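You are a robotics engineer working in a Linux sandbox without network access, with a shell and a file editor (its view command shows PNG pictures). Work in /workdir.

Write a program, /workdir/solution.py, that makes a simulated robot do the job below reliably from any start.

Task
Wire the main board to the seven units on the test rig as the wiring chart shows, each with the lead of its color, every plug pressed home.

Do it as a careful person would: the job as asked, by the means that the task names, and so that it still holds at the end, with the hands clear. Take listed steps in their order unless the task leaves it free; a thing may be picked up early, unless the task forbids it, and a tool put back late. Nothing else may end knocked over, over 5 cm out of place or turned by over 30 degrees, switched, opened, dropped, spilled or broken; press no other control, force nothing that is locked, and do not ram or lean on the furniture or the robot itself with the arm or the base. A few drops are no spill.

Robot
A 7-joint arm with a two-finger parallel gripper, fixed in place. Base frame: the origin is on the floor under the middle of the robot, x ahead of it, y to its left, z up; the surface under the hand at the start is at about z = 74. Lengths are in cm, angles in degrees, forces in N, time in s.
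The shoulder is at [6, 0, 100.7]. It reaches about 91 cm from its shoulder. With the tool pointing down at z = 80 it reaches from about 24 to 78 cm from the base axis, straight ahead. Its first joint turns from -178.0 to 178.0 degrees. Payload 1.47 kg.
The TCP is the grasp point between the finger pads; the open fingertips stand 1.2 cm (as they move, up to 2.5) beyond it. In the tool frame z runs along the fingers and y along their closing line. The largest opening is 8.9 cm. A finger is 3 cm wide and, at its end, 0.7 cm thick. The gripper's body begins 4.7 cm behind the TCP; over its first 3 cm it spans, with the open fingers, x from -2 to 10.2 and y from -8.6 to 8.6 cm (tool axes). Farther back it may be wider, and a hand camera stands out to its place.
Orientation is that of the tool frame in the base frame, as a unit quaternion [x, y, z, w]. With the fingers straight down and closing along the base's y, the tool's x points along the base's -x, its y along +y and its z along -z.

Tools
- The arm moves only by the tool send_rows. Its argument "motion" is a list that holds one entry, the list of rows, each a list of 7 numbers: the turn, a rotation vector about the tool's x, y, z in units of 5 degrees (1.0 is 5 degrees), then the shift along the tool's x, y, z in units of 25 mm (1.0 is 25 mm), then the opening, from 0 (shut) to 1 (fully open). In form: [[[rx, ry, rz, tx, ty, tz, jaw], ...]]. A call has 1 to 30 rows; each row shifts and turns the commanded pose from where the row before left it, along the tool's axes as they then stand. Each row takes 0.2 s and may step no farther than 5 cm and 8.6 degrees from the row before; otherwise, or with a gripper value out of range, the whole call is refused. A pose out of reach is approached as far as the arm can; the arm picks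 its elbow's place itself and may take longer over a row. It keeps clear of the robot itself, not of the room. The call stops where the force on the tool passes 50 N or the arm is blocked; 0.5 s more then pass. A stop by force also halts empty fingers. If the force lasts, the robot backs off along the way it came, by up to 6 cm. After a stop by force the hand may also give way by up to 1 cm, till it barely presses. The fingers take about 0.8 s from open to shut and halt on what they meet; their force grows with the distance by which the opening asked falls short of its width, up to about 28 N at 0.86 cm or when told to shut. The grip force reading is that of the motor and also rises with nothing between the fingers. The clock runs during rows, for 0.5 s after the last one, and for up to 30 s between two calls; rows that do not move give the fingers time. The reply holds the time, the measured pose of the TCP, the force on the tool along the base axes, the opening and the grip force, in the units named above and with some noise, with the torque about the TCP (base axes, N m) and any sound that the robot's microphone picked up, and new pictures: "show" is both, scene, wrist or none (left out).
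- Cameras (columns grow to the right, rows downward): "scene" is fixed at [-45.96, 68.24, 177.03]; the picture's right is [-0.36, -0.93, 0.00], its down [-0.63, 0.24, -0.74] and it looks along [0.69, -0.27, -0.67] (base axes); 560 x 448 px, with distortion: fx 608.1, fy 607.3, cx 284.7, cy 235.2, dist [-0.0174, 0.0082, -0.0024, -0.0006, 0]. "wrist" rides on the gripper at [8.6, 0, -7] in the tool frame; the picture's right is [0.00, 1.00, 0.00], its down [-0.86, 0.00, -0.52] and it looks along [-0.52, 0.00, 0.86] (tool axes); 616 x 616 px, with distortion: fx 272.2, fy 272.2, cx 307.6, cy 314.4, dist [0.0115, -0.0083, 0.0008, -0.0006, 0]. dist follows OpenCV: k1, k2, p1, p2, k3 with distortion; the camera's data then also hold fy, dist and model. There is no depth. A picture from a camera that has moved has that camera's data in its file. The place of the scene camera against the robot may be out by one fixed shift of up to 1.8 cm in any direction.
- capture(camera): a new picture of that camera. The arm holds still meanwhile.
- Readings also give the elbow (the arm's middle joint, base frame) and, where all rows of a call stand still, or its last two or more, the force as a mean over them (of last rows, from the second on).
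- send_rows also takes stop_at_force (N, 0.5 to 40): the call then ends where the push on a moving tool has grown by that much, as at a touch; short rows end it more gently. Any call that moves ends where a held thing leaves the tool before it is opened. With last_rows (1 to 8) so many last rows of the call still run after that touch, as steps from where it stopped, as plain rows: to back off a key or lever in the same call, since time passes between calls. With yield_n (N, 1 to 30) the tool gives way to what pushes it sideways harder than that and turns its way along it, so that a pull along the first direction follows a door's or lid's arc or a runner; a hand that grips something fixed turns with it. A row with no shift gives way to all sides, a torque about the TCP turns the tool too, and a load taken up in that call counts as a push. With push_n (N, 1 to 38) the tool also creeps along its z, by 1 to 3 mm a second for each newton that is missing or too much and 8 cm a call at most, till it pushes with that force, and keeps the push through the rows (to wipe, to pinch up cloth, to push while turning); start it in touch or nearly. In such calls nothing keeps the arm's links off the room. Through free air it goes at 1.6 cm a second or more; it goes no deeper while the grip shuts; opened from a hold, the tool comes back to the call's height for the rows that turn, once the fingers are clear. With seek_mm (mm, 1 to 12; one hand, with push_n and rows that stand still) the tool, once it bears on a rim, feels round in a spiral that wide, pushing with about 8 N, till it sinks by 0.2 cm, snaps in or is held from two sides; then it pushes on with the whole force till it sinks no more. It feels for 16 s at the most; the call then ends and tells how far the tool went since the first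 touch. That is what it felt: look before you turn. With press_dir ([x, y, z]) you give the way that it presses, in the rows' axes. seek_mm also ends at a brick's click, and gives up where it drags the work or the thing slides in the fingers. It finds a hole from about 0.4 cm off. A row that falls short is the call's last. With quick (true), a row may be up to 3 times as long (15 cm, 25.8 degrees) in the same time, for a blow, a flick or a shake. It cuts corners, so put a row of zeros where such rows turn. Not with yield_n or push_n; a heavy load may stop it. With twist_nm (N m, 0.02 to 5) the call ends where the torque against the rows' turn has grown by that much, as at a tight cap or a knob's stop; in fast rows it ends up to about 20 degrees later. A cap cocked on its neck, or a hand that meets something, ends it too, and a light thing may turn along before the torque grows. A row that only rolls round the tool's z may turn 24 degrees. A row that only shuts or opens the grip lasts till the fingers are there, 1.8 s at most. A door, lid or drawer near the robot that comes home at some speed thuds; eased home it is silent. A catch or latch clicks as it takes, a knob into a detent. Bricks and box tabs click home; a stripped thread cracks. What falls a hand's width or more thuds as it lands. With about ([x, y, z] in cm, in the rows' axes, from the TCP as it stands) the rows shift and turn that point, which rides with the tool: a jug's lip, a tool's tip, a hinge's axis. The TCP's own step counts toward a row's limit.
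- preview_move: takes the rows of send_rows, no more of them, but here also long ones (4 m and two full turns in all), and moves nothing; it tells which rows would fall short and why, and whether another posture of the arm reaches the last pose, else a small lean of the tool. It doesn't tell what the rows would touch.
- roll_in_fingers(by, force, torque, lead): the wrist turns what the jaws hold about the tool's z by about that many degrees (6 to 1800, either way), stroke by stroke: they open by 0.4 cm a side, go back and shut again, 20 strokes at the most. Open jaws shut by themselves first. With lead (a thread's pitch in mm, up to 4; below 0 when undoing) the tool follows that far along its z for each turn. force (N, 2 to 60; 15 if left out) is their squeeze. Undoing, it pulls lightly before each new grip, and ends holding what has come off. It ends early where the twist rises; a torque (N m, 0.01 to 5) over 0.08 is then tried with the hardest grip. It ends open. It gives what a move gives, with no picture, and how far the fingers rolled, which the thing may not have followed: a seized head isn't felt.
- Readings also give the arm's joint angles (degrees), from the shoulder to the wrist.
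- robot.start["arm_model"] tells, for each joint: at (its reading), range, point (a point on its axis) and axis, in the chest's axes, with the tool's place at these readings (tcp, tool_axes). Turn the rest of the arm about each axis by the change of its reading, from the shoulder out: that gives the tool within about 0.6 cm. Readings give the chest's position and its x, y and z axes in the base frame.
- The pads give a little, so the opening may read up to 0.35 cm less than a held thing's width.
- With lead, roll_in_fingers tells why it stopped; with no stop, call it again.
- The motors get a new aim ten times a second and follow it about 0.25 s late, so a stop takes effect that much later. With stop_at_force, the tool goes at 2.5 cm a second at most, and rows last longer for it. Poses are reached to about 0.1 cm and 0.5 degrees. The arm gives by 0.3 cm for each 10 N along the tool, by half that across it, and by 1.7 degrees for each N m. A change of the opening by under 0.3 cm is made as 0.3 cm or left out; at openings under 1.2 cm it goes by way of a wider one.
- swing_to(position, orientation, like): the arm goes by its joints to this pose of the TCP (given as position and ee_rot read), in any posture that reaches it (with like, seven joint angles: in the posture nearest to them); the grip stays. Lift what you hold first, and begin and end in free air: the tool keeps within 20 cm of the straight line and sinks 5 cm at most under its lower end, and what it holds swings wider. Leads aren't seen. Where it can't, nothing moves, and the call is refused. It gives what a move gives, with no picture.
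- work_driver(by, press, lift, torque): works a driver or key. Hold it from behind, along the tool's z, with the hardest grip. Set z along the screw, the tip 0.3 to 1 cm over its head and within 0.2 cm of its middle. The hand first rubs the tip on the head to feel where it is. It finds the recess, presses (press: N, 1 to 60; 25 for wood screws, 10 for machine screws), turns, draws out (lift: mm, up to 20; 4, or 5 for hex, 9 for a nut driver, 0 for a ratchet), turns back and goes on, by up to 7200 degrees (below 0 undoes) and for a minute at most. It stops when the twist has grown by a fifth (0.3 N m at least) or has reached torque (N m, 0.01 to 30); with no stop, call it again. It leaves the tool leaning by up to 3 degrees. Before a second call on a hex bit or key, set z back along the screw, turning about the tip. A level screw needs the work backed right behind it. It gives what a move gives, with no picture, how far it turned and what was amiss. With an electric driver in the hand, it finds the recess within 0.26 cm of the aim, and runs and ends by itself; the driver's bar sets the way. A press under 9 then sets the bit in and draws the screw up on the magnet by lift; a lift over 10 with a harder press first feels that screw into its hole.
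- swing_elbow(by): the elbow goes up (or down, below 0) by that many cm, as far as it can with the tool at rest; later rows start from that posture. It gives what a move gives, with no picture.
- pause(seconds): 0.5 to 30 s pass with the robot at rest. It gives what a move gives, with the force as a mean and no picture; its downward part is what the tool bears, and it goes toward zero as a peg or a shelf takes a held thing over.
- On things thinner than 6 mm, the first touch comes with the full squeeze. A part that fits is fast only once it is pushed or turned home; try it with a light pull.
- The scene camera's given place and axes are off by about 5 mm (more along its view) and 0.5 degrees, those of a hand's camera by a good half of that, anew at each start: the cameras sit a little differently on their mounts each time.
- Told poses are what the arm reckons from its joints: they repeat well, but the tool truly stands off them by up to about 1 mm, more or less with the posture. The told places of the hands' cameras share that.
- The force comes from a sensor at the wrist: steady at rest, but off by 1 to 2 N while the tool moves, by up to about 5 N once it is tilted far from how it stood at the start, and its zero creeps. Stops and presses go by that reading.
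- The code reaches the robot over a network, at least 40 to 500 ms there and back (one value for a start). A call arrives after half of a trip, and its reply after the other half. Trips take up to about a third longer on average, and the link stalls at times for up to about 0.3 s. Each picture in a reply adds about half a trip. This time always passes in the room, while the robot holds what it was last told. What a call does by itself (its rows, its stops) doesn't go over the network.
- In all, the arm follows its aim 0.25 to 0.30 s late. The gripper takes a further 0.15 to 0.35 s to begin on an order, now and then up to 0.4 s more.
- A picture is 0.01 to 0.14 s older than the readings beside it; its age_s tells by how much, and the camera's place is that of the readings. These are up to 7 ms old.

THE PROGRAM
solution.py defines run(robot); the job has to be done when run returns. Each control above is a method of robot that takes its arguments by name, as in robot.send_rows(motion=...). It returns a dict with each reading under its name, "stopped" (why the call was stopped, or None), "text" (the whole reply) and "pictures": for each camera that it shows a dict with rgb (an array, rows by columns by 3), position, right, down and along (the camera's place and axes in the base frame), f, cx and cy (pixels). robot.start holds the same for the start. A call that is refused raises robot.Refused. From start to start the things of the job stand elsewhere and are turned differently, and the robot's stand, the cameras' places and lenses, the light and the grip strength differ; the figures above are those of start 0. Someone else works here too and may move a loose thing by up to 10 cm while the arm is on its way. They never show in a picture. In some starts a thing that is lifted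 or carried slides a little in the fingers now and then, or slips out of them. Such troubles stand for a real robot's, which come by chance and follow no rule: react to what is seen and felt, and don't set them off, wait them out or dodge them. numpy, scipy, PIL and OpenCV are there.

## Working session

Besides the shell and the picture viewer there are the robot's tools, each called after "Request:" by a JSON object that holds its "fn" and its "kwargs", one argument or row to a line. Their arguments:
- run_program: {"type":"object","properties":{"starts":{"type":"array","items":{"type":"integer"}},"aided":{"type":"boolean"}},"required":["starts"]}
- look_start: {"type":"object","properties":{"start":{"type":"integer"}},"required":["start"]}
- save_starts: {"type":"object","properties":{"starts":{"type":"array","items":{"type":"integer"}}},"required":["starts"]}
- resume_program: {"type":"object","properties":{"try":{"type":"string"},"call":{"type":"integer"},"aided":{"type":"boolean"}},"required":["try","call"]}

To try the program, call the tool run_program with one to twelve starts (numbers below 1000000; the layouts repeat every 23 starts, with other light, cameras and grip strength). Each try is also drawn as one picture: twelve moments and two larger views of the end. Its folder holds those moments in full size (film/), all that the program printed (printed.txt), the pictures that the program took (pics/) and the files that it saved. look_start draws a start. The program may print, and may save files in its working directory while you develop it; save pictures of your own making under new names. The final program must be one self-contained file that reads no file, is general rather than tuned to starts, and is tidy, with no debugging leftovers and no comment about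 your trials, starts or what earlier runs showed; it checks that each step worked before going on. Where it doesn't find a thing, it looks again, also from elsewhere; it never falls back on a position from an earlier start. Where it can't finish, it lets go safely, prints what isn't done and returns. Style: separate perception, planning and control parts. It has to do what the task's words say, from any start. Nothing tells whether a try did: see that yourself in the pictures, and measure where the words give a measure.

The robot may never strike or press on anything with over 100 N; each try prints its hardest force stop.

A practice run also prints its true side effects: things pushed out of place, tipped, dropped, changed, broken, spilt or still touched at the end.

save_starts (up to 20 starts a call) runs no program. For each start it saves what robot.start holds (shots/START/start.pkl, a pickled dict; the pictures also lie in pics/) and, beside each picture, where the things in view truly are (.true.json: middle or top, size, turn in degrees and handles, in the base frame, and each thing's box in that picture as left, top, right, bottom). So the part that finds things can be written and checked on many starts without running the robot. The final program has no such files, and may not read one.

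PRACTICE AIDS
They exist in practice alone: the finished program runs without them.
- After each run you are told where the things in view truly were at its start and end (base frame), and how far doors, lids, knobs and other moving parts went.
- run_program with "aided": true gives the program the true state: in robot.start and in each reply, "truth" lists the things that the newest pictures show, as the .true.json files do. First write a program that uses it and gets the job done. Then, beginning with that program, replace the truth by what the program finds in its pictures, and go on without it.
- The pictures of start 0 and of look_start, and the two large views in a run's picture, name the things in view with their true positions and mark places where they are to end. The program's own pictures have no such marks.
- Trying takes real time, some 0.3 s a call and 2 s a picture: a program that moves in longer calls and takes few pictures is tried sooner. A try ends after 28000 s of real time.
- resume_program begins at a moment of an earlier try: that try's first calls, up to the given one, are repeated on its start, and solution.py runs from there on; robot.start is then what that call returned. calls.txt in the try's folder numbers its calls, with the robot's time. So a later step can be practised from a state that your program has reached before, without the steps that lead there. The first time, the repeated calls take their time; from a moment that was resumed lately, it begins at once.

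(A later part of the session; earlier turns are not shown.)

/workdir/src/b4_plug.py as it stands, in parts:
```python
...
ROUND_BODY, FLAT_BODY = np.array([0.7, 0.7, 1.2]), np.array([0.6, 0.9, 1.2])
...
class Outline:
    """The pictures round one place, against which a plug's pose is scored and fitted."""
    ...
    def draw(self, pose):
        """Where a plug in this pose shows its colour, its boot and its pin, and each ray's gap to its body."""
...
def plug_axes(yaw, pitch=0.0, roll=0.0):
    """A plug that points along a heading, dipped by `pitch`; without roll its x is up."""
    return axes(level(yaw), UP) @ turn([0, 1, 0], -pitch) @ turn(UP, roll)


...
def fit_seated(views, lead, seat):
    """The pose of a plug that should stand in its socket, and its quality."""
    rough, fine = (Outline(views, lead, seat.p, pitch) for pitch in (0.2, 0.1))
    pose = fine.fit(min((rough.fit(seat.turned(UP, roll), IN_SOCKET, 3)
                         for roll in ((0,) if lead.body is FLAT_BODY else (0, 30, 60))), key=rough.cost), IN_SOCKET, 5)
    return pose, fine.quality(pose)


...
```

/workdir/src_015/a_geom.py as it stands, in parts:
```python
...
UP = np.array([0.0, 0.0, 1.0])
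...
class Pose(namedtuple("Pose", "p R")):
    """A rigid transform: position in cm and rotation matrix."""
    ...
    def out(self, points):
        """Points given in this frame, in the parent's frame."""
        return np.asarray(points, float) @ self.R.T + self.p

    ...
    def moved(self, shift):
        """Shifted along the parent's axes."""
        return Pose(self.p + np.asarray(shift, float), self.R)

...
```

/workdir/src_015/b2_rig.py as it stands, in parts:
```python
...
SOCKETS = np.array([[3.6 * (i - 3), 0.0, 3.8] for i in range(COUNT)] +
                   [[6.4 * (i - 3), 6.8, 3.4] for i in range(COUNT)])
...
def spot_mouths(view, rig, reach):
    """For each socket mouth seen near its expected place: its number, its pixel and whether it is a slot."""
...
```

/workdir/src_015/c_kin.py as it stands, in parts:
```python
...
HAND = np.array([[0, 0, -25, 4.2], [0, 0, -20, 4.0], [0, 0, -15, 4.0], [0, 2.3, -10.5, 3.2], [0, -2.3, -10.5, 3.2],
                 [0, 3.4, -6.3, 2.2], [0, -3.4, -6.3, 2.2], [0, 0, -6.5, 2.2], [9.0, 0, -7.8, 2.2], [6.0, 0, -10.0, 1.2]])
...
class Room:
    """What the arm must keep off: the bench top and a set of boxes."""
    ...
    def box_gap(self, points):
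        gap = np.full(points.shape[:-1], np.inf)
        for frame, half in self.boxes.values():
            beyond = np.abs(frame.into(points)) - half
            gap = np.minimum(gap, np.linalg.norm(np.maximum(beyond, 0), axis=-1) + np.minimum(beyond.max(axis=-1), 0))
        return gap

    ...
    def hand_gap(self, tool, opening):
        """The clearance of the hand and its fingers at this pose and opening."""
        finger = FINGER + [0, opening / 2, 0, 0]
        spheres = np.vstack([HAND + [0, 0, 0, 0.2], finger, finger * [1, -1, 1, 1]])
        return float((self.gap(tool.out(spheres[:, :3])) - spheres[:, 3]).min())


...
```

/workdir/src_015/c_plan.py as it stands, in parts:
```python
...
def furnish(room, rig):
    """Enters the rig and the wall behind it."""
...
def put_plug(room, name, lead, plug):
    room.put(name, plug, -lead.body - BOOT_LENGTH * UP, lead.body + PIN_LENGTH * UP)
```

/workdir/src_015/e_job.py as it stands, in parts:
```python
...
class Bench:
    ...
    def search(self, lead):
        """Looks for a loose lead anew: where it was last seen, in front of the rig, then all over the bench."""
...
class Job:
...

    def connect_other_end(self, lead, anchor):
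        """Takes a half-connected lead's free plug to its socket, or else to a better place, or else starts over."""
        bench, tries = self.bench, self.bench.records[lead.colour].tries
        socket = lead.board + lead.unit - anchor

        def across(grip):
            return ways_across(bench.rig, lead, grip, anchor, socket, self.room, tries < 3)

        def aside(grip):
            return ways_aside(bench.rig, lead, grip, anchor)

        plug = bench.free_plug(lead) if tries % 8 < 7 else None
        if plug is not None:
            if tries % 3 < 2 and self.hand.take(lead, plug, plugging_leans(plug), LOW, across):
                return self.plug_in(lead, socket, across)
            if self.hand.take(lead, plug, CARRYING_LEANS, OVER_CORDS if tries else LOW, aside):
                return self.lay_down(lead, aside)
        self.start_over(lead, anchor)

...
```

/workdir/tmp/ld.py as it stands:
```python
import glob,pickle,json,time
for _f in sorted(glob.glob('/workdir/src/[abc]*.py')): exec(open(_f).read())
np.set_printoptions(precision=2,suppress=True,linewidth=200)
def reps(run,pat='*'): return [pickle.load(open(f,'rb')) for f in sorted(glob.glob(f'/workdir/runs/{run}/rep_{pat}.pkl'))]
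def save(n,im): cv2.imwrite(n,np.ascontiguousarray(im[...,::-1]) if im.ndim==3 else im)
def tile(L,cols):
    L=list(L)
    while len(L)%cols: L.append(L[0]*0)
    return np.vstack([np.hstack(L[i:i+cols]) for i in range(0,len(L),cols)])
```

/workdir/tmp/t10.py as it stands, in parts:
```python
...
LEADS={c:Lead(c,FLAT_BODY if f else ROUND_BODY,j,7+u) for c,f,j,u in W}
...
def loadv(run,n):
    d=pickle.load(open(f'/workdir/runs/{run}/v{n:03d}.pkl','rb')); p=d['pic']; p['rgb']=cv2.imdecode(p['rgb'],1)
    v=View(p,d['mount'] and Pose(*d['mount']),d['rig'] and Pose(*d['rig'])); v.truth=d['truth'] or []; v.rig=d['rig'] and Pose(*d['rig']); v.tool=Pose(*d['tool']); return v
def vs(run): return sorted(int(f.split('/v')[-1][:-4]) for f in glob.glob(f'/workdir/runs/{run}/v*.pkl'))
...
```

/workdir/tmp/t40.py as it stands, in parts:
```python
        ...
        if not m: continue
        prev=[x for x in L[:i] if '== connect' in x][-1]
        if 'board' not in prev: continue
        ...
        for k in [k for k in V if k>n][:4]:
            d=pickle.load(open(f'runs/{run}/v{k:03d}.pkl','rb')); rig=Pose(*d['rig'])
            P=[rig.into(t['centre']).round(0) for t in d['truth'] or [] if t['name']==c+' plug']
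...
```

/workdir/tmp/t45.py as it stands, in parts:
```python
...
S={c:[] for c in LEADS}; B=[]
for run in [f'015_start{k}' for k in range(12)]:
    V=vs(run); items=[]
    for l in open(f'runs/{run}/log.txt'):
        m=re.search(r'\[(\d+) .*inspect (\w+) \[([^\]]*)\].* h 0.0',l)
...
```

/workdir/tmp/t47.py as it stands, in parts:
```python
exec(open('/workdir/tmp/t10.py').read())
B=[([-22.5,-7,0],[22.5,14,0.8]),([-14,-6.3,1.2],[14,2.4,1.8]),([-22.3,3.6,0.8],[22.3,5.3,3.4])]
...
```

View /workdir/tmp/a.png

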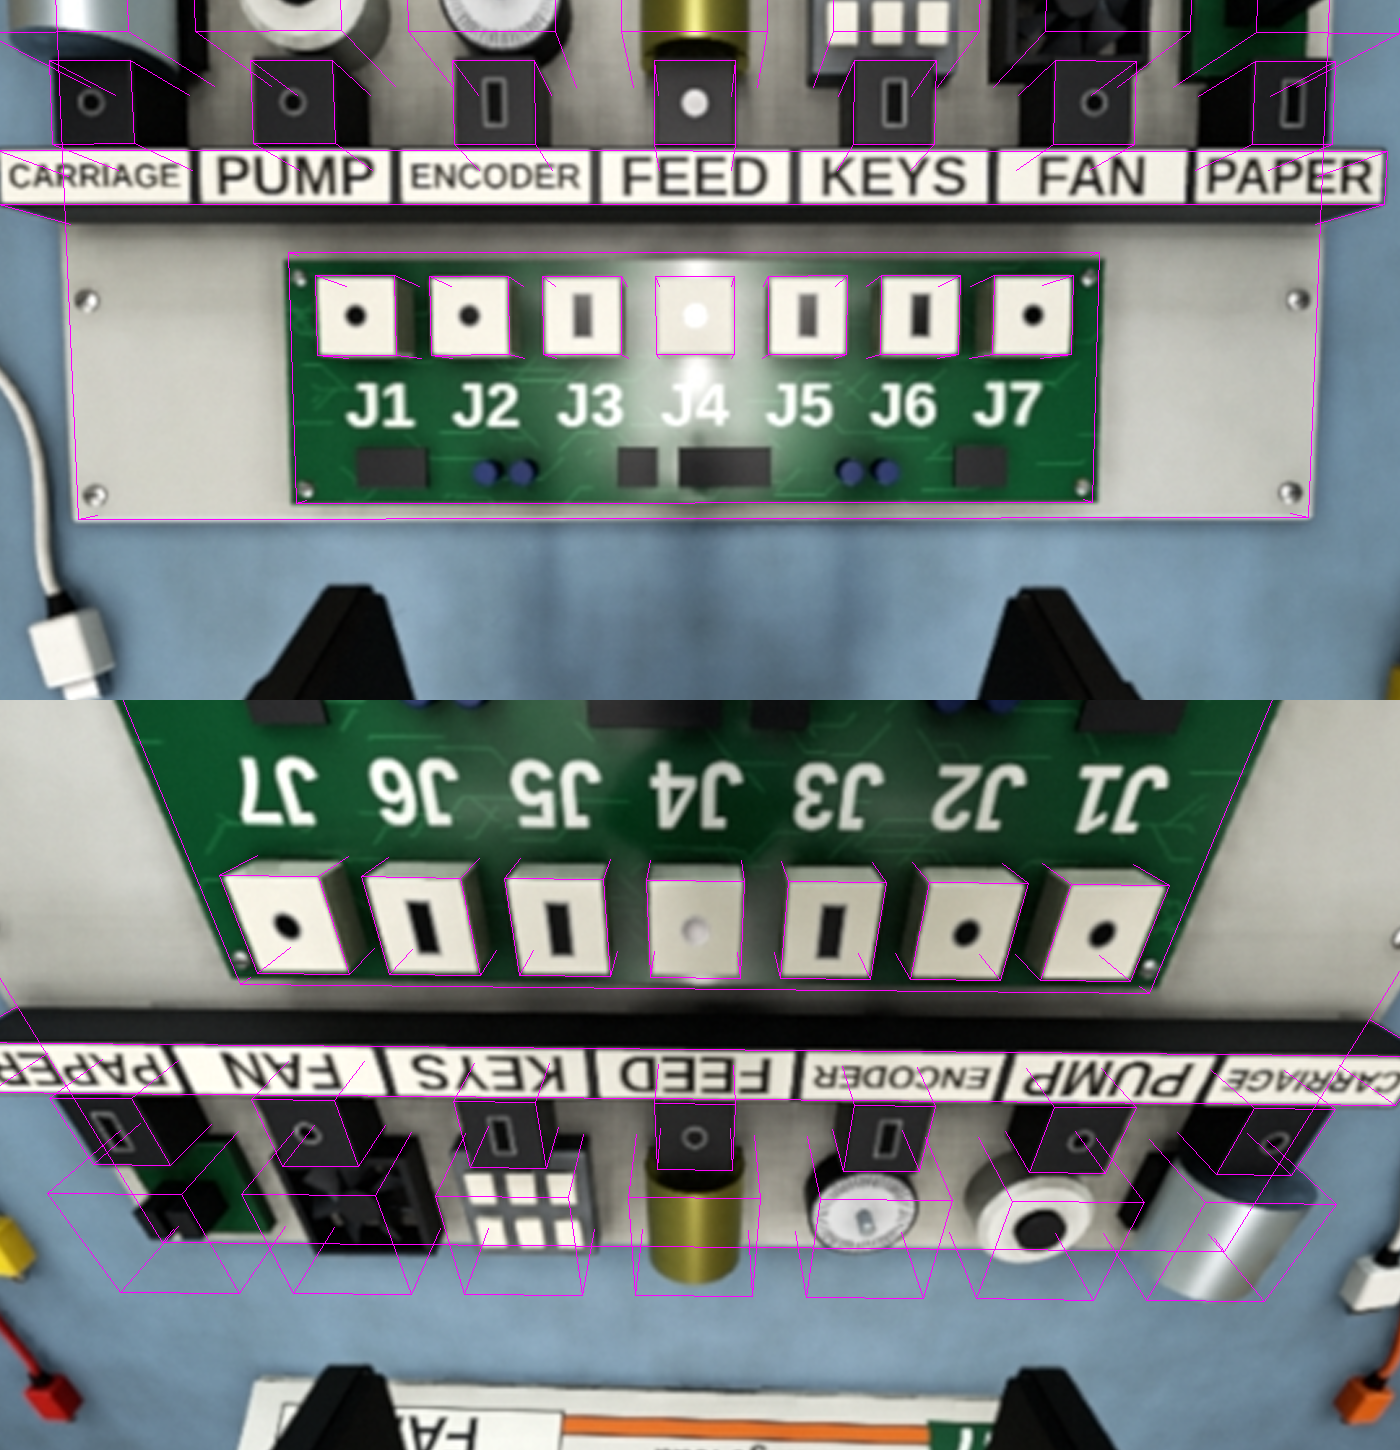

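```bash
cd /workdir; cat > tmp/t48.py <<'EOF'
exec(open('/workdir/tmp/t10.py').read())
import re
for run in [f'015_start{k}' for k in range(12)]:
    L=[l for l in open(f'runs/{run}/log.txt') if l.startswith('[')]; V=vs(run); out=[]; mode=''
    for i,l in enumerate(L):
        if '== connect' in l: mode=l
        if 'other_end' not in mode: continue
        n=int(l[1:].split()[0]); felt='FELT' in l and 'inspect' in L[i-1]
        if not('grasped' in l or felt): continue
        k=max(k for k in V if k<=n); d=pickle.load(open(f'runs/{run}/v{k:03d}.pkl','rb')); tool=Pose(*d['tool'])
        if felt: tool=tool.moved(-UP*(2.4-float(re.search(r'FELT \[(.*?)\]',l)[1].split()[2])))
        room=Room(); furnish(room,Pose(*d['rig'])); r2=Room()
        for s,P in d['seated'].items(): put_plug(r2,s,[x for x in LEADS.values() if s in (x.board,x.unit)][0],Pose(*P))
        g=r2.box_gap(tool.out(HAND[:,:3]))-HAND[:,3]
        if g.min()<3.5 or felt: out.append(f"{'FELT' if felt else ''}{g.min():.1f}@{g.argmin()}/{r2.hand_gap(tool,3):.1f}")
    print(run,*out)
EOF
python tmp/t48.py
```

```text
015_start0 2.8@6/0.5 FELT1.8@6/1.1 2.0@6/0.5 1.9@6/0.6
015_start1 3.1@6/0.1 1.2@3/0.3 2.1@3/0.3 2.1@3/0.6 2.3@3/0.3
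015_start2 2.0@3/0.2 2.4@7/0.6 2.4@4/0.4
015_start3 2.4@3/0.4 2.4@3/0.2
015_start4 3.2@4/0.4 2.3@3/0.4 1.6@4/0.3 0.2@1/0.0
015_start5 3.1@3/0.5 2.9@3/0.4 FELT1.8@4/0.8 FELT2.2@4/1.2 1.3@3/0.3 2.3@3/0.4
015_start6 2.4@7/0.7 2.7@3/0.2
015_start7 1.2@4/0.3 FELT1.7@4/1.5 FELT1.6@4/1.4 2.3@1/0.3 FELT2.0@5/1.3 1.6@5/1.0 FELT1.7@4/1.1 FELT1.9@4/1.2 1.2@3/0.2
015_start8 2.7@3/0.6 1.7@4/0.2 1.5@4/0.5 2.0@3/0.3 1.2@4/0.4 1.8@6/1.0
015_start9 3.1@6/1.0 1.5@6/0.9 2.8@3/0.4
015_start10 2.0@4/0.3 2.8@3/0.3 0.7@2/0.4 1.2@6/1.0
015_start11 3.0@3/0.4 2.2@6/0.7 2.4@3/0.3
```

```bash
cd /workdir; cat > tmp/t49.py <<'EOF'
exec(open('/workdir/tmp/t10.py').read())
import re,sys
out=[]
for run in [f'015_start{k}' for k in map(int,sys.argv[1:])]:
    V=vs(run)
    for l in open(f'runs/{run}/log.txt'):
        if '] check ' not in l: continue
        n=int(l[1:].split()[0]); ks=[k for k in V if k<=n][-5:]; views=[loadv(run,k) for k in ks]; rig=views[0].rig
        seated=pickle.load(open(f'runs/{run}/v{ks[0]:03d}.pkl','rb'))['seated']
        mouths=[(i,s) for v in views for i,_,s in spot_mouths(v,rig,0.2)]
        T=[t for v in views for t in v.truth if t['name'].endswith('plug')]
        for lead in LEADS.values():
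            for k in (lead.board,lead.unit):
                seat=Pose(*seated[k]) if k in seated else rig@Pose(SOCKETS[k]+1.2*UP,plug_axes(0,90))
                P,q=fit_seated(views,lead,seat); own=[t for t in T if t['name']==lead.colour+' plug']; t=[t for t in own if np.linalg.norm(t['centre']-seat.p)<1.0]
                o=Outline(views,lead,seat.p,0.1); shell,boot,_,gap=o.draw(seat); ins=(shell>.8)&(gap<0)
                out.append(dict(run=run,n=n,k=k,c=lead.colour,believed=k in seated,true=(t[0]['centre'][2]-74-SOCKETS[k,2]-1.2 if t else (None if not own else 9)),q=q,h=P.p[2]-seat.p[2],bare=mouths.count((k,lead.body is FLAT_BODY)),fill=o.colour[ins].mean(),dark=o.dark[boot>.6].mean()))
pickle.dump(out,open(f'tmp/chk{sys.argv[1]}.pkl','wb'))
EOF
(python tmp/t49.py 0 2 3 4 5 6 &  python tmp/t49.py 1 7 8 9 10 11; wait) 2>&1 | grep -v Warn | tail -3; cat > tmp/t50.py <<'EOF'
import pickle,numpy as np
np.set_printoptions(precision=2,suppress=True,linewidth=200)
D=pickle.load(open('/workdir/tmp/chk0.pkl','rb'))+pickle.load(open('/workdir/tmp/chk1.pkl','rb'))
for k in range(14):
    for name,sel in (('in ',[d for d in D if d['k']==k and (d['true'] is not None and d['true']<5 or d['true'] is None and d['believed'])]),('out',[d for d in D if d['k']==k and (d['true']==9 or d['true'] is None and not d['believed'])])):
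        if sel: print(k,sel[0]['c'][:3],name,len(sel),*[f"{key} {np.nanpercentile([d[key] for d in sel],[0,10,50,100] if name=='in ' else [0,50,90,100])}" for key in ('q','bare','fill')])
EOF
python tmp/t50.py
```

```text
0 blu in  23 q [0.77 0.79 0.81 0.89] bare [0. 0. 0. 0.] fill [0.79 0.84 0.91 0.93]
0 blu out 10 q [-0.27 -0.26 -0.2  -0.2 ] bare [2. 3. 3. 3.] fill [0. 0. 0. 0.]
1 red in  23 q [0.81 0.82 0.84 0.89] bare [0. 0. 0. 0.] fill [0.83 0.9  0.94 0.97]
1 red out 10 q [-0.24 -0.23 -0.18 -0.17] bare [2. 3. 3. 3.] fill [0. 0. 0. 0.]
2 pur in  20 q [0.62 0.68 0.75 0.83] bare [0. 0. 0. 0.] fill [0.73 0.76 0.85 0.93]
2 pur out 13 q [-0.28 -0.22 -0.2  -0.2 ] bare [2. 3. 3. 4.] fill [0.   0.   0.22 0.22]
3 yel in  28 q [0.46 0.68 0.81 0.89] bare [0. 0. 0. 0.] fill [0.61 0.81 0.95 0.98]
3 yel out 5 q [-0.27 -0.25 -0.22 -0.22] bare [1. 3. 3. 3.] fill [0. 0. 0. 0.]
4 whi in  27 q [0.01 0.02 0.15 0.29] bare [0. 0. 0. 0.] fill [0.67 0.7  0.88 0.97]
4 whi out 6 q [-0.06 -0.03  0.24  0.28] bare [1.  1.5 3.  3. ] fill [0.62 0.64 0.69 0.73]
5 gre in  24 q [0.64 0.76 0.81 0.86] bare [0. 0. 0. 0.] fill [0.73 0.83 0.88 0.93]
5 gre out 9 q [-0.31 -0.29 -0.26 -0.24] bare [0. 1. 3. 3.] fill [0.   0.   0.01 0.01]
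6 ora in  22 q [0.75 0.81 0.83 0.92] bare [0. 0. 0. 0.] fill [0.89 0.9  0.97 0.99]
6 ora out 11 q [-0.26 -0.25 -0.22 -0.21] bare [0. 3. 3. 3.] fill [0. 0. 0. 0.]
7 red in  23 q [0.54 0.55 0.66 0.9 ] bare [0. 0. 0. 0.] fill [0.74 0.76 0.8  0.97]
7 red out 10 q [-0.26 -0.25 -0.25 -0.25] bare [0. 0. 1. 1.] fill [0. 0. 0. 0.]
8 blu in  23 q [0.59 0.66 0.77 0.83] bare [0. 0. 0. 0.] fill [0.67 0.8  0.88 0.98]
8 blu out 10 q [-0.26 -0.26 -0.25 -0.25] bare [0.  0.  2.1 3. ] fill [0. 0. 0. 0.]
9 whi in  22 q [0.15 0.2  0.44 0.62] bare [0. 0. 0. 0.] fill [0.73 0.75 0.84 0.96]
9 whi out 11 q [-0.31 -0.2   0.01  0.01] bare [0. 0. 1. 1.] fill [0.4  0.54 0.59 0.63]
10 yel in  26 q [0.09 0.15 0.33 0.53] bare [0. 0. 0. 0.] fill [0.65 0.68 0.81 1.  ]
10 yel out 7 q [-0.29 -0.23 -0.18 -0.17] bare [0.  0.  0.4 1. ] fill [0.12 0.2  0.33 0.34]
11 pur in  16 q [0.31 0.44 0.57 0.88] bare [0. 0. 0. 0.] fill [0.5  0.55 0.68 0.96]
11 pur out 17 q [-0.26 -0.25 -0.24 -0.22] bare [0. 0. 0. 1.] fill [0.   0.   0.02 0.04]
12 ora in  22 q [0.36 0.44 0.5  0.87] bare [0. 0. 0. 0.] fill [0.75 0.8  0.86 0.96]
12 ora out 11 q [-0.27 -0.24 -0.23 -0.22] bare [0. 0. 1. 3.] fill [0. 0. 0. 0.]
13 gre in  24 q [0.28 0.3  0.7  0.89] bare [0. 0. 0. 0.] fill [0.47 0.48 0.8  0.98]
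13 gre out 9 q [-0.26 -0.24 -0.2  -0.2 ] bare [0. 0. 0. 0.] fill [0.   0.01 0.01 0.01]
```

```bash
cd /workdir && wc -l src/*.py && cat mk.sh && cat src/a_geom.py src/b1_view.py src/b2_rig.py
```

```text
  110 src/a_geom.py
   99 src/b1_view.py
   96 src/b2_rig.py
   83 src/b3_chart.py
  268 src/b4_plug.py
  185 src/c_kin.py
  261 src/c_plan.py
  154 src/d_arm.py
  502 src/e_job.py
 1758 total
#!/bin/bash
# usage: mk.sh [dev]
cd /workdir; cat src/[a-e]*.py > solution.py; [ -n "$1" ] && cat tmp/$1.py >> solution.py; python -m py_compile solution.py && wc -l solution.py
import contextlib
import itertools
from collections import namedtuple

import cv2
import numpy as np
from scipy.optimize import least_squares, linear_sum_assignment
from scipy.spatial.transform import Rotation

# ---------------------------------------------------------------- geometry

UP = np.array([0.0, 0.0, 1.0])
BENCH_Z = 74.0


class Pose(namedtuple("Pose", "p R")):
    """A rigid transform: position in cm and rotation matrix."""

    def __matmul__(self, other):
        return Pose(self.p + self.R @ other.p, self.R @ other.R)

    def inverse(self):
        return Pose(-self.R.T @ self.p, self.R.T)

    def out(self, points):
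        """Points given in this frame, in the parent's frame."""
        return np.asarray(points, float) @ self.R.T + self.p

    def into(self, points):
        """Points given in the parent's frame, in this frame."""
        return (np.asarray(points, float) - self.p) @ self.R

    def moved(self, shift):
        """Shifted along the parent's axes."""
        return Pose(self.p + np.asarray(shift, float), self.R)

    def at(self, point):
        """Shifted along its own axes."""
        return Pose(self.out(point), self.R)

    def turned(self, axis, degrees):
        """Turned about one of its own axes."""
        return Pose(self.p, self.R @ turn(axis, degrees))


STILL = Pose(np.zeros(3), np.eye(3))


def unit(vector):
    vector = np.asarray(vector, float)
    return vector / np.linalg.norm(vector, axis=-1, keepdims=True)


def turn(axis, degrees):
    return Rotation.from_rotvec(unit(axis) * np.radians(degrees)).as_matrix()


def rotvec(matrix):
    return Rotation.from_matrix(matrix).as_rotvec()


def from_rotvec(vector):
    return Rotation.from_rotvec(vector).as_matrix()


def angle_between(first, second):
    """The angle in degrees between two rotation matrices."""
    return float(np.degrees(np.linalg.norm(rotvec(first.T @ second))))


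def axes(z, x):
    """The rotation whose third axis is z and whose first axis is nearest to x."""
    z = unit(z)
    y = unit(np.cross(z, x))
    return np.column_stack([np.cross(y, z), y, z])


def level(degrees):
    """The level unit vector with this heading."""
    return np.array([np.cos(np.radians(degrees)), np.sin(np.radians(degrees)), 0.0])


def heading(vector):
    return float(np.degrees(np.arctan2(vector[1], vector[0])))


def wrap(degrees):
    return (degrees + 180.0) % 360.0 - 180.0


def blend(first, second, share):
    return Pose(first.p + share * (second.p - first.p),
                first.R @ from_rotvec(share * rotvec(first.R.T @ second.R)))


def apart(first, second):
    """How far two poses are apart, with 6 degrees counting as 1 cm."""
    return float(np.linalg.norm(first.p - second.p)) + angle_between(first.R, second.R) / 6


def subdivide(start, waypoints, step, swing):
    """Poses along the waypoints, at most `step` cm and `swing` degrees apart."""
    poses = []
    for goal in waypoints:
        count = int(max(1, np.ceil(np.linalg.norm(goal.p - start.p) / step),
                        np.ceil(angle_between(start.R, goal.R) / swing)))
        poses += [blend(start, goal, (i + 1) / count) for i in range(count)]
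        start = goal
    return poses


# ---------------------------------------------------------------- perception: pictures

# Each lead's plastic in dim light: its range of hue in degrees and its least saturation; then how bright light
# shifts the hue and lowers the saturation. White is told apart otherwise.
HUES = {"red": (-14, 8, 0.52, 3, 0.12), "orange": (10, 33, 0.52, 8, 0.12), "yellow": (39, 62, 0.5, 6, 0.12),
        "green": (108, 141, 0.48, 0, 0.15), "blue": (218, 243, 0.54, -6, 0.06), "purple": (249, 295, 0.44, 0, 0.14)}


class View:
    """A picture with the camera that took it."""

    def __init__(self, picture, mount=None, rig=None):
        self.rgb, self.rig = picture["rgb"], rig
        self.matrix = np.array([[picture["f"], 0, picture["cx"]],
                                [0, picture.get("fy", picture["f"]), picture["cy"]], [0, 0, 1]])
        self.dist = np.array(picture.get("dist", np.zeros(5)), float)
        told = np.column_stack([picture["right"], picture["down"], picture["along"]])
        self.told = Pose(np.array(picture["position"], float), from_rotvec(rotvec(told)))
        self.camera = self.told if mount is None else self.told @ mount
        self.hsv = cv2.cvtColor(cv2.GaussianBlur(self.rgb.astype(np.float32) / 255, (0, 0), 0.6), cv2.COLOR_RGB2HSV)
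        self.kept = {}

    def layers(self, colour):
        """An image of four layers: likeness to a lead's colour, darkness, not hidden by the hand, not before the rig."""
        if colour not in self.kept:
            clear, plain = np.ones((2, *self.rgb.shape[:2]), np.float32)
            clear[520:] = 0
            if self.rig is not None:
                rows, cols = np.indices(plain.shape)[:, ::2, ::2]
                place = self.rig.into(self.on_level(np.column_stack([cols.ravel(), rows.ravel()]), BENCH_Z + 0.4))
                plain = cv2.resize(np.float32((abs(place[:, 0]) > 23) | (abs(place[:, 1] - 3.5) > 11)).reshape(rows.shape),
                                   plain.shape[::-1])
            self.kept[colour] = np.dstack([likeness(self, colour) * clear, darkness(self), clear, plain]).astype(np.float32)
        return self.kept[colour]

    def project(self, points, camera=None):
        """Pixels of points in the base frame; far outside the picture for what is behind the camera."""
        local = (camera or self.camera).into(points)
        depth = np.maximum(local[..., 2], 1e-3)
        x, y = local[..., 0] / depth, local[..., 1] / depth
        k1, k2, p1, p2, k3 = self.dist
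        r2 = np.minimum(x * x + y * y, 3.0)
        gain = 1 + r2 * (k1 + r2 * (k2 + r2 * k3))
        bent = np.stack([x * gain + 2 * p1 * x * y + p2 * (r2 + 2 * x * x),
                         y * gain + p1 * (r2 + 2 * y * y) + 2 * p2 * x * y], axis=-1)
        return np.clip(bent * np.diag(self.matrix)[:2] + self.matrix[:2, 2], -9999, 9999)

    def rays(self, pixels):
        flat = cv2.undistortPoints(np.asarray(pixels, float).reshape(-1, 1, 2), self.matrix, self.dist)[:, 0]
        return unit(np.column_stack([flat, np.ones(len(flat))]) @ self.camera.R.T)

    def on_level(self, pixels, z):
        """Where the pixels' rays meet the level plane at height z."""
        rays = self.rays(pixels)
        return self.camera.p + rays * (z - self.camera.p[2]) / np.minimum(rays[:, 2:], -1e-3)

    def scale(self, points):
        """Pixels per cm at these points."""
        return self.matrix[0, 0] / np.maximum(self.camera.into(points)[..., 2], 1.0)

    def sample(self, image, points):
        """The image's values at a 2-D array of points; 0 outside the picture."""
        pixels = self.project(points).astype(np.float32)
        return cv2.remap(image, pixels[..., 0], pixels[..., 1], cv2.INTER_LINEAR)


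def grid(frame, xs, ys):
    """Points in the frame's x-y plane; rows follow ys and columns follow xs."""
    x, y = np.meshgrid(xs, ys)
    return frame.out(np.stack([x, y, np.zeros_like(x)], axis=-1))


def hue_mask(hsv, low, high, saturation):
    return ((hsv[..., 0] - low) % 360 <= high - low) & (hsv[..., 1] >= saturation) & (hsv[..., 2] > 0.06)


def disc(radius):
    return cv2.getStructuringElement(cv2.MORPH_ELLIPSE, (2 * radius + 1, 2 * radius + 1))


def locate_board(view):
    """The rig's rough frame from the green main board in one picture, and how well the board shows."""
    pitch = 0.5
    xs, ys = np.arange(0, 100, pitch), np.arange(-80, 80, pitch)
    green = hue_mask(view.hsv, 115, 180, 0.35).astype(np.float32)
    flat = view.sample(green, grid(Pose(UP * (BENCH_Z + 1.8), np.eye(3)), xs, ys))
    offsets = grid(Pose(np.zeros(3), np.eye(3)), *[np.arange(-19, 19.1, pitch)] * 2)
    found = []
    for angle in range(0, 180, 3):
        beyond = np.maximum(abs(offsets @ level(angle)) - 14, abs(offsets @ level(angle + 90)) - 4.5)
        inside, ring = beyond < 0, (beyond > 0.5) & (beyond < 3.5)
        scores = cv2.filter2D(flat, -1, inside / inside.sum() - 2 * ring / ring.sum(), borderType=cv2.BORDER_CONSTANT)
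        _, score, _, (col, row) = cv2.minMaxLoc(scores)
        middle = np.array([xs[col], ys[row], BENCH_Z])
        facing = angle if level(angle + 90) @ middle > 0 else angle + 180
        found.append((Pose(middle + 1.8 * level(facing + 90), turn(UP, facing)), score))
    return max(found, key=lambda item: item[1])


# ---------------------------------------------------------------- perception: the rig

# The rig's frame: origin on the bench under J4, x along the row toward J7, y toward the units.
# The board's sockets come first, from J1 on; then the units' sockets, in the same direction.
COUNT = 7
SOCKETS = np.array([[3.6 * (i - 3), 0.0, 3.8] for i in range(COUNT)] +
                   [[6.4 * (i - 3), 6.8, 3.4] for i in range(COUNT)])
PATCH_PITCH = 0.05


def grey(view):
    return view.rgb.astype(np.float32).mean(axis=2)


def peak(scores):
    """The column and row of the highest score, to a fraction of a pixel, and that score."""
    _, best, _, (col, row) = cv2.minMaxLoc(scores)
    place = np.array([col, row], float)
    if 0 < col < scores.shape[1] - 1 and 0 < row < scores.shape[0] - 1:
        for axis, (a, b) in enumerate((scores[row, [col - 1, col + 1]], scores[[row - 1, row + 1], col])):
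            place[axis] += 0.5 * (a - b) / min(a - 2 * best + b, -1e-9)
    return place, best


def align_row(view, rig):
    """The rig's frame, refined by the row of white sockets, and how well they match."""
    pitch, reach = 0.1, 4.0
    xs, ys = np.arange(-13.2, 13.25, pitch), np.arange(-1.8, 1.85, pitch)
    x, y = np.meshgrid((xs + 1.8) % 3.6 - 1.8, ys)
    pattern = (np.maximum(abs(x), abs(y)) < 1.25) & (np.hypot(x, y) > 0.4) & (abs(xs) < 12.2)
    whiteness = view.rgb.min(axis=2).astype(np.float32)
    found = []
    for angle in np.arange(-7.0, 7.1, 1.0):
        frame = rig @ Pose(UP * SOCKETS[0, 2], turn(UP, angle))
        flat = view.sample(whiteness, grid(frame, np.arange(xs[0] - reach, xs[-1] + reach, pitch),
                                           np.arange(ys[0] - reach, ys[-1] + reach, pitch)))
        place, score = peak(cv2.matchTemplate(flat, pattern.astype(np.float32), cv2.TM_CCOEFF_NORMED))
        found.append((Pose(frame.out(np.r_[place * pitch - reach, -SOCKETS[0, 2]]), frame.R), score))
    return max(found, key=lambda item: item[1])


def mouth_pattern(on_board, slot):
    """What a socket's mouth looks like: dark in white on the board, a bright rim in black at a unit."""
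    x, y = np.meshgrid(*[np.arange(-0.95, 0.96, PATCH_PITCH)] * 2)
    beyond = np.maximum(abs(x) - 0.33, abs(y) - 0.72) if slot else np.hypot(x, y) - 0.34
    pattern = beyond > 0 if on_board else np.where(beyond > 0.06, 0.35, np.where(beyond > -0.03, 1.0, 0.0))
    return cv2.GaussianBlur(pattern.astype(np.float32), (0, 0), 1.2)


def spot_mouths(view, rig, reach):
    """For each socket mouth seen near its expected place: its number, its pixel and whether it is a slot."""
    image, spots = grey(view), []
    steps = np.arange(-0.95 - reach, 0.96 + reach, PATCH_PITCH)
    for index, place in enumerate(SOCKETS):
        frame = rig @ Pose(place, np.eye(3))
        if view.scale(frame.p) < 9:
            continue
        patch = view.sample(image, grid(frame, steps, steps))
        matches = [peak(cv2.matchTemplate(patch, mouth_pattern(index < COUNT, slot), cv2.TM_CCOEFF_NORMED))
                   for slot in (False, True)]
        slot = bool(matches[1][1] > matches[0][1])
        shift, score = matches[slot]
        if score > (0.8 if index < COUNT else 0.55):
            spots.append((index, view.project(frame.out(np.r_[shift * PATCH_PITCH - reach, 0])), slot))
    return spots


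def calibrate(views, rig):
    """The rig's frame and the hand camera's mounting error from views in different wrist poses.

    Also returns each socket's balance of votes for being a slot, and how many views agree with the result."""
    def unpack(x):
        return rig @ Pose(x[:3], turn(UP, x[3])), Pose(x[4:7], from_rotvec(np.radians(x[7:10])))

    def misses(x):
        frame, mount = unpack(x)
        return [view.project(frame.out(SOCKETS[index]), view.told @ mount) - pixel for view, index, pixel, _ in spots]

    def residuals(x):
        return np.r_[np.ravel(misses(x)), x[4:7] / 0.3, x[7:10] / 0.3]

    x = np.zeros(10)
    for reach in (0.9, 0.5):
        frame, mount = unpack(x)
        for view in views:
            view.camera = view.told @ mount
        spots = [(view, *spot) for view in views for spot in spot_mouths(view, frame, reach)]
        x = least_squares(residuals, x, loss="soft_l1", f_scale=0.7).x
    frame, mount = unpack(x)
    good = [spot for spot, miss in zip(spots, misses(x)) if np.linalg.norm(miss) < 2.5]
    slots = [sum(1 if slot else -1 for _, index, _, slot in good if index == i) for i in range(len(SOCKETS))]
    for view in views:
        view.camera = view.told @ mount
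    return frame, mount, slots, sum(sum(spot[0] is view for spot in good) >= 5 for view in views)
```

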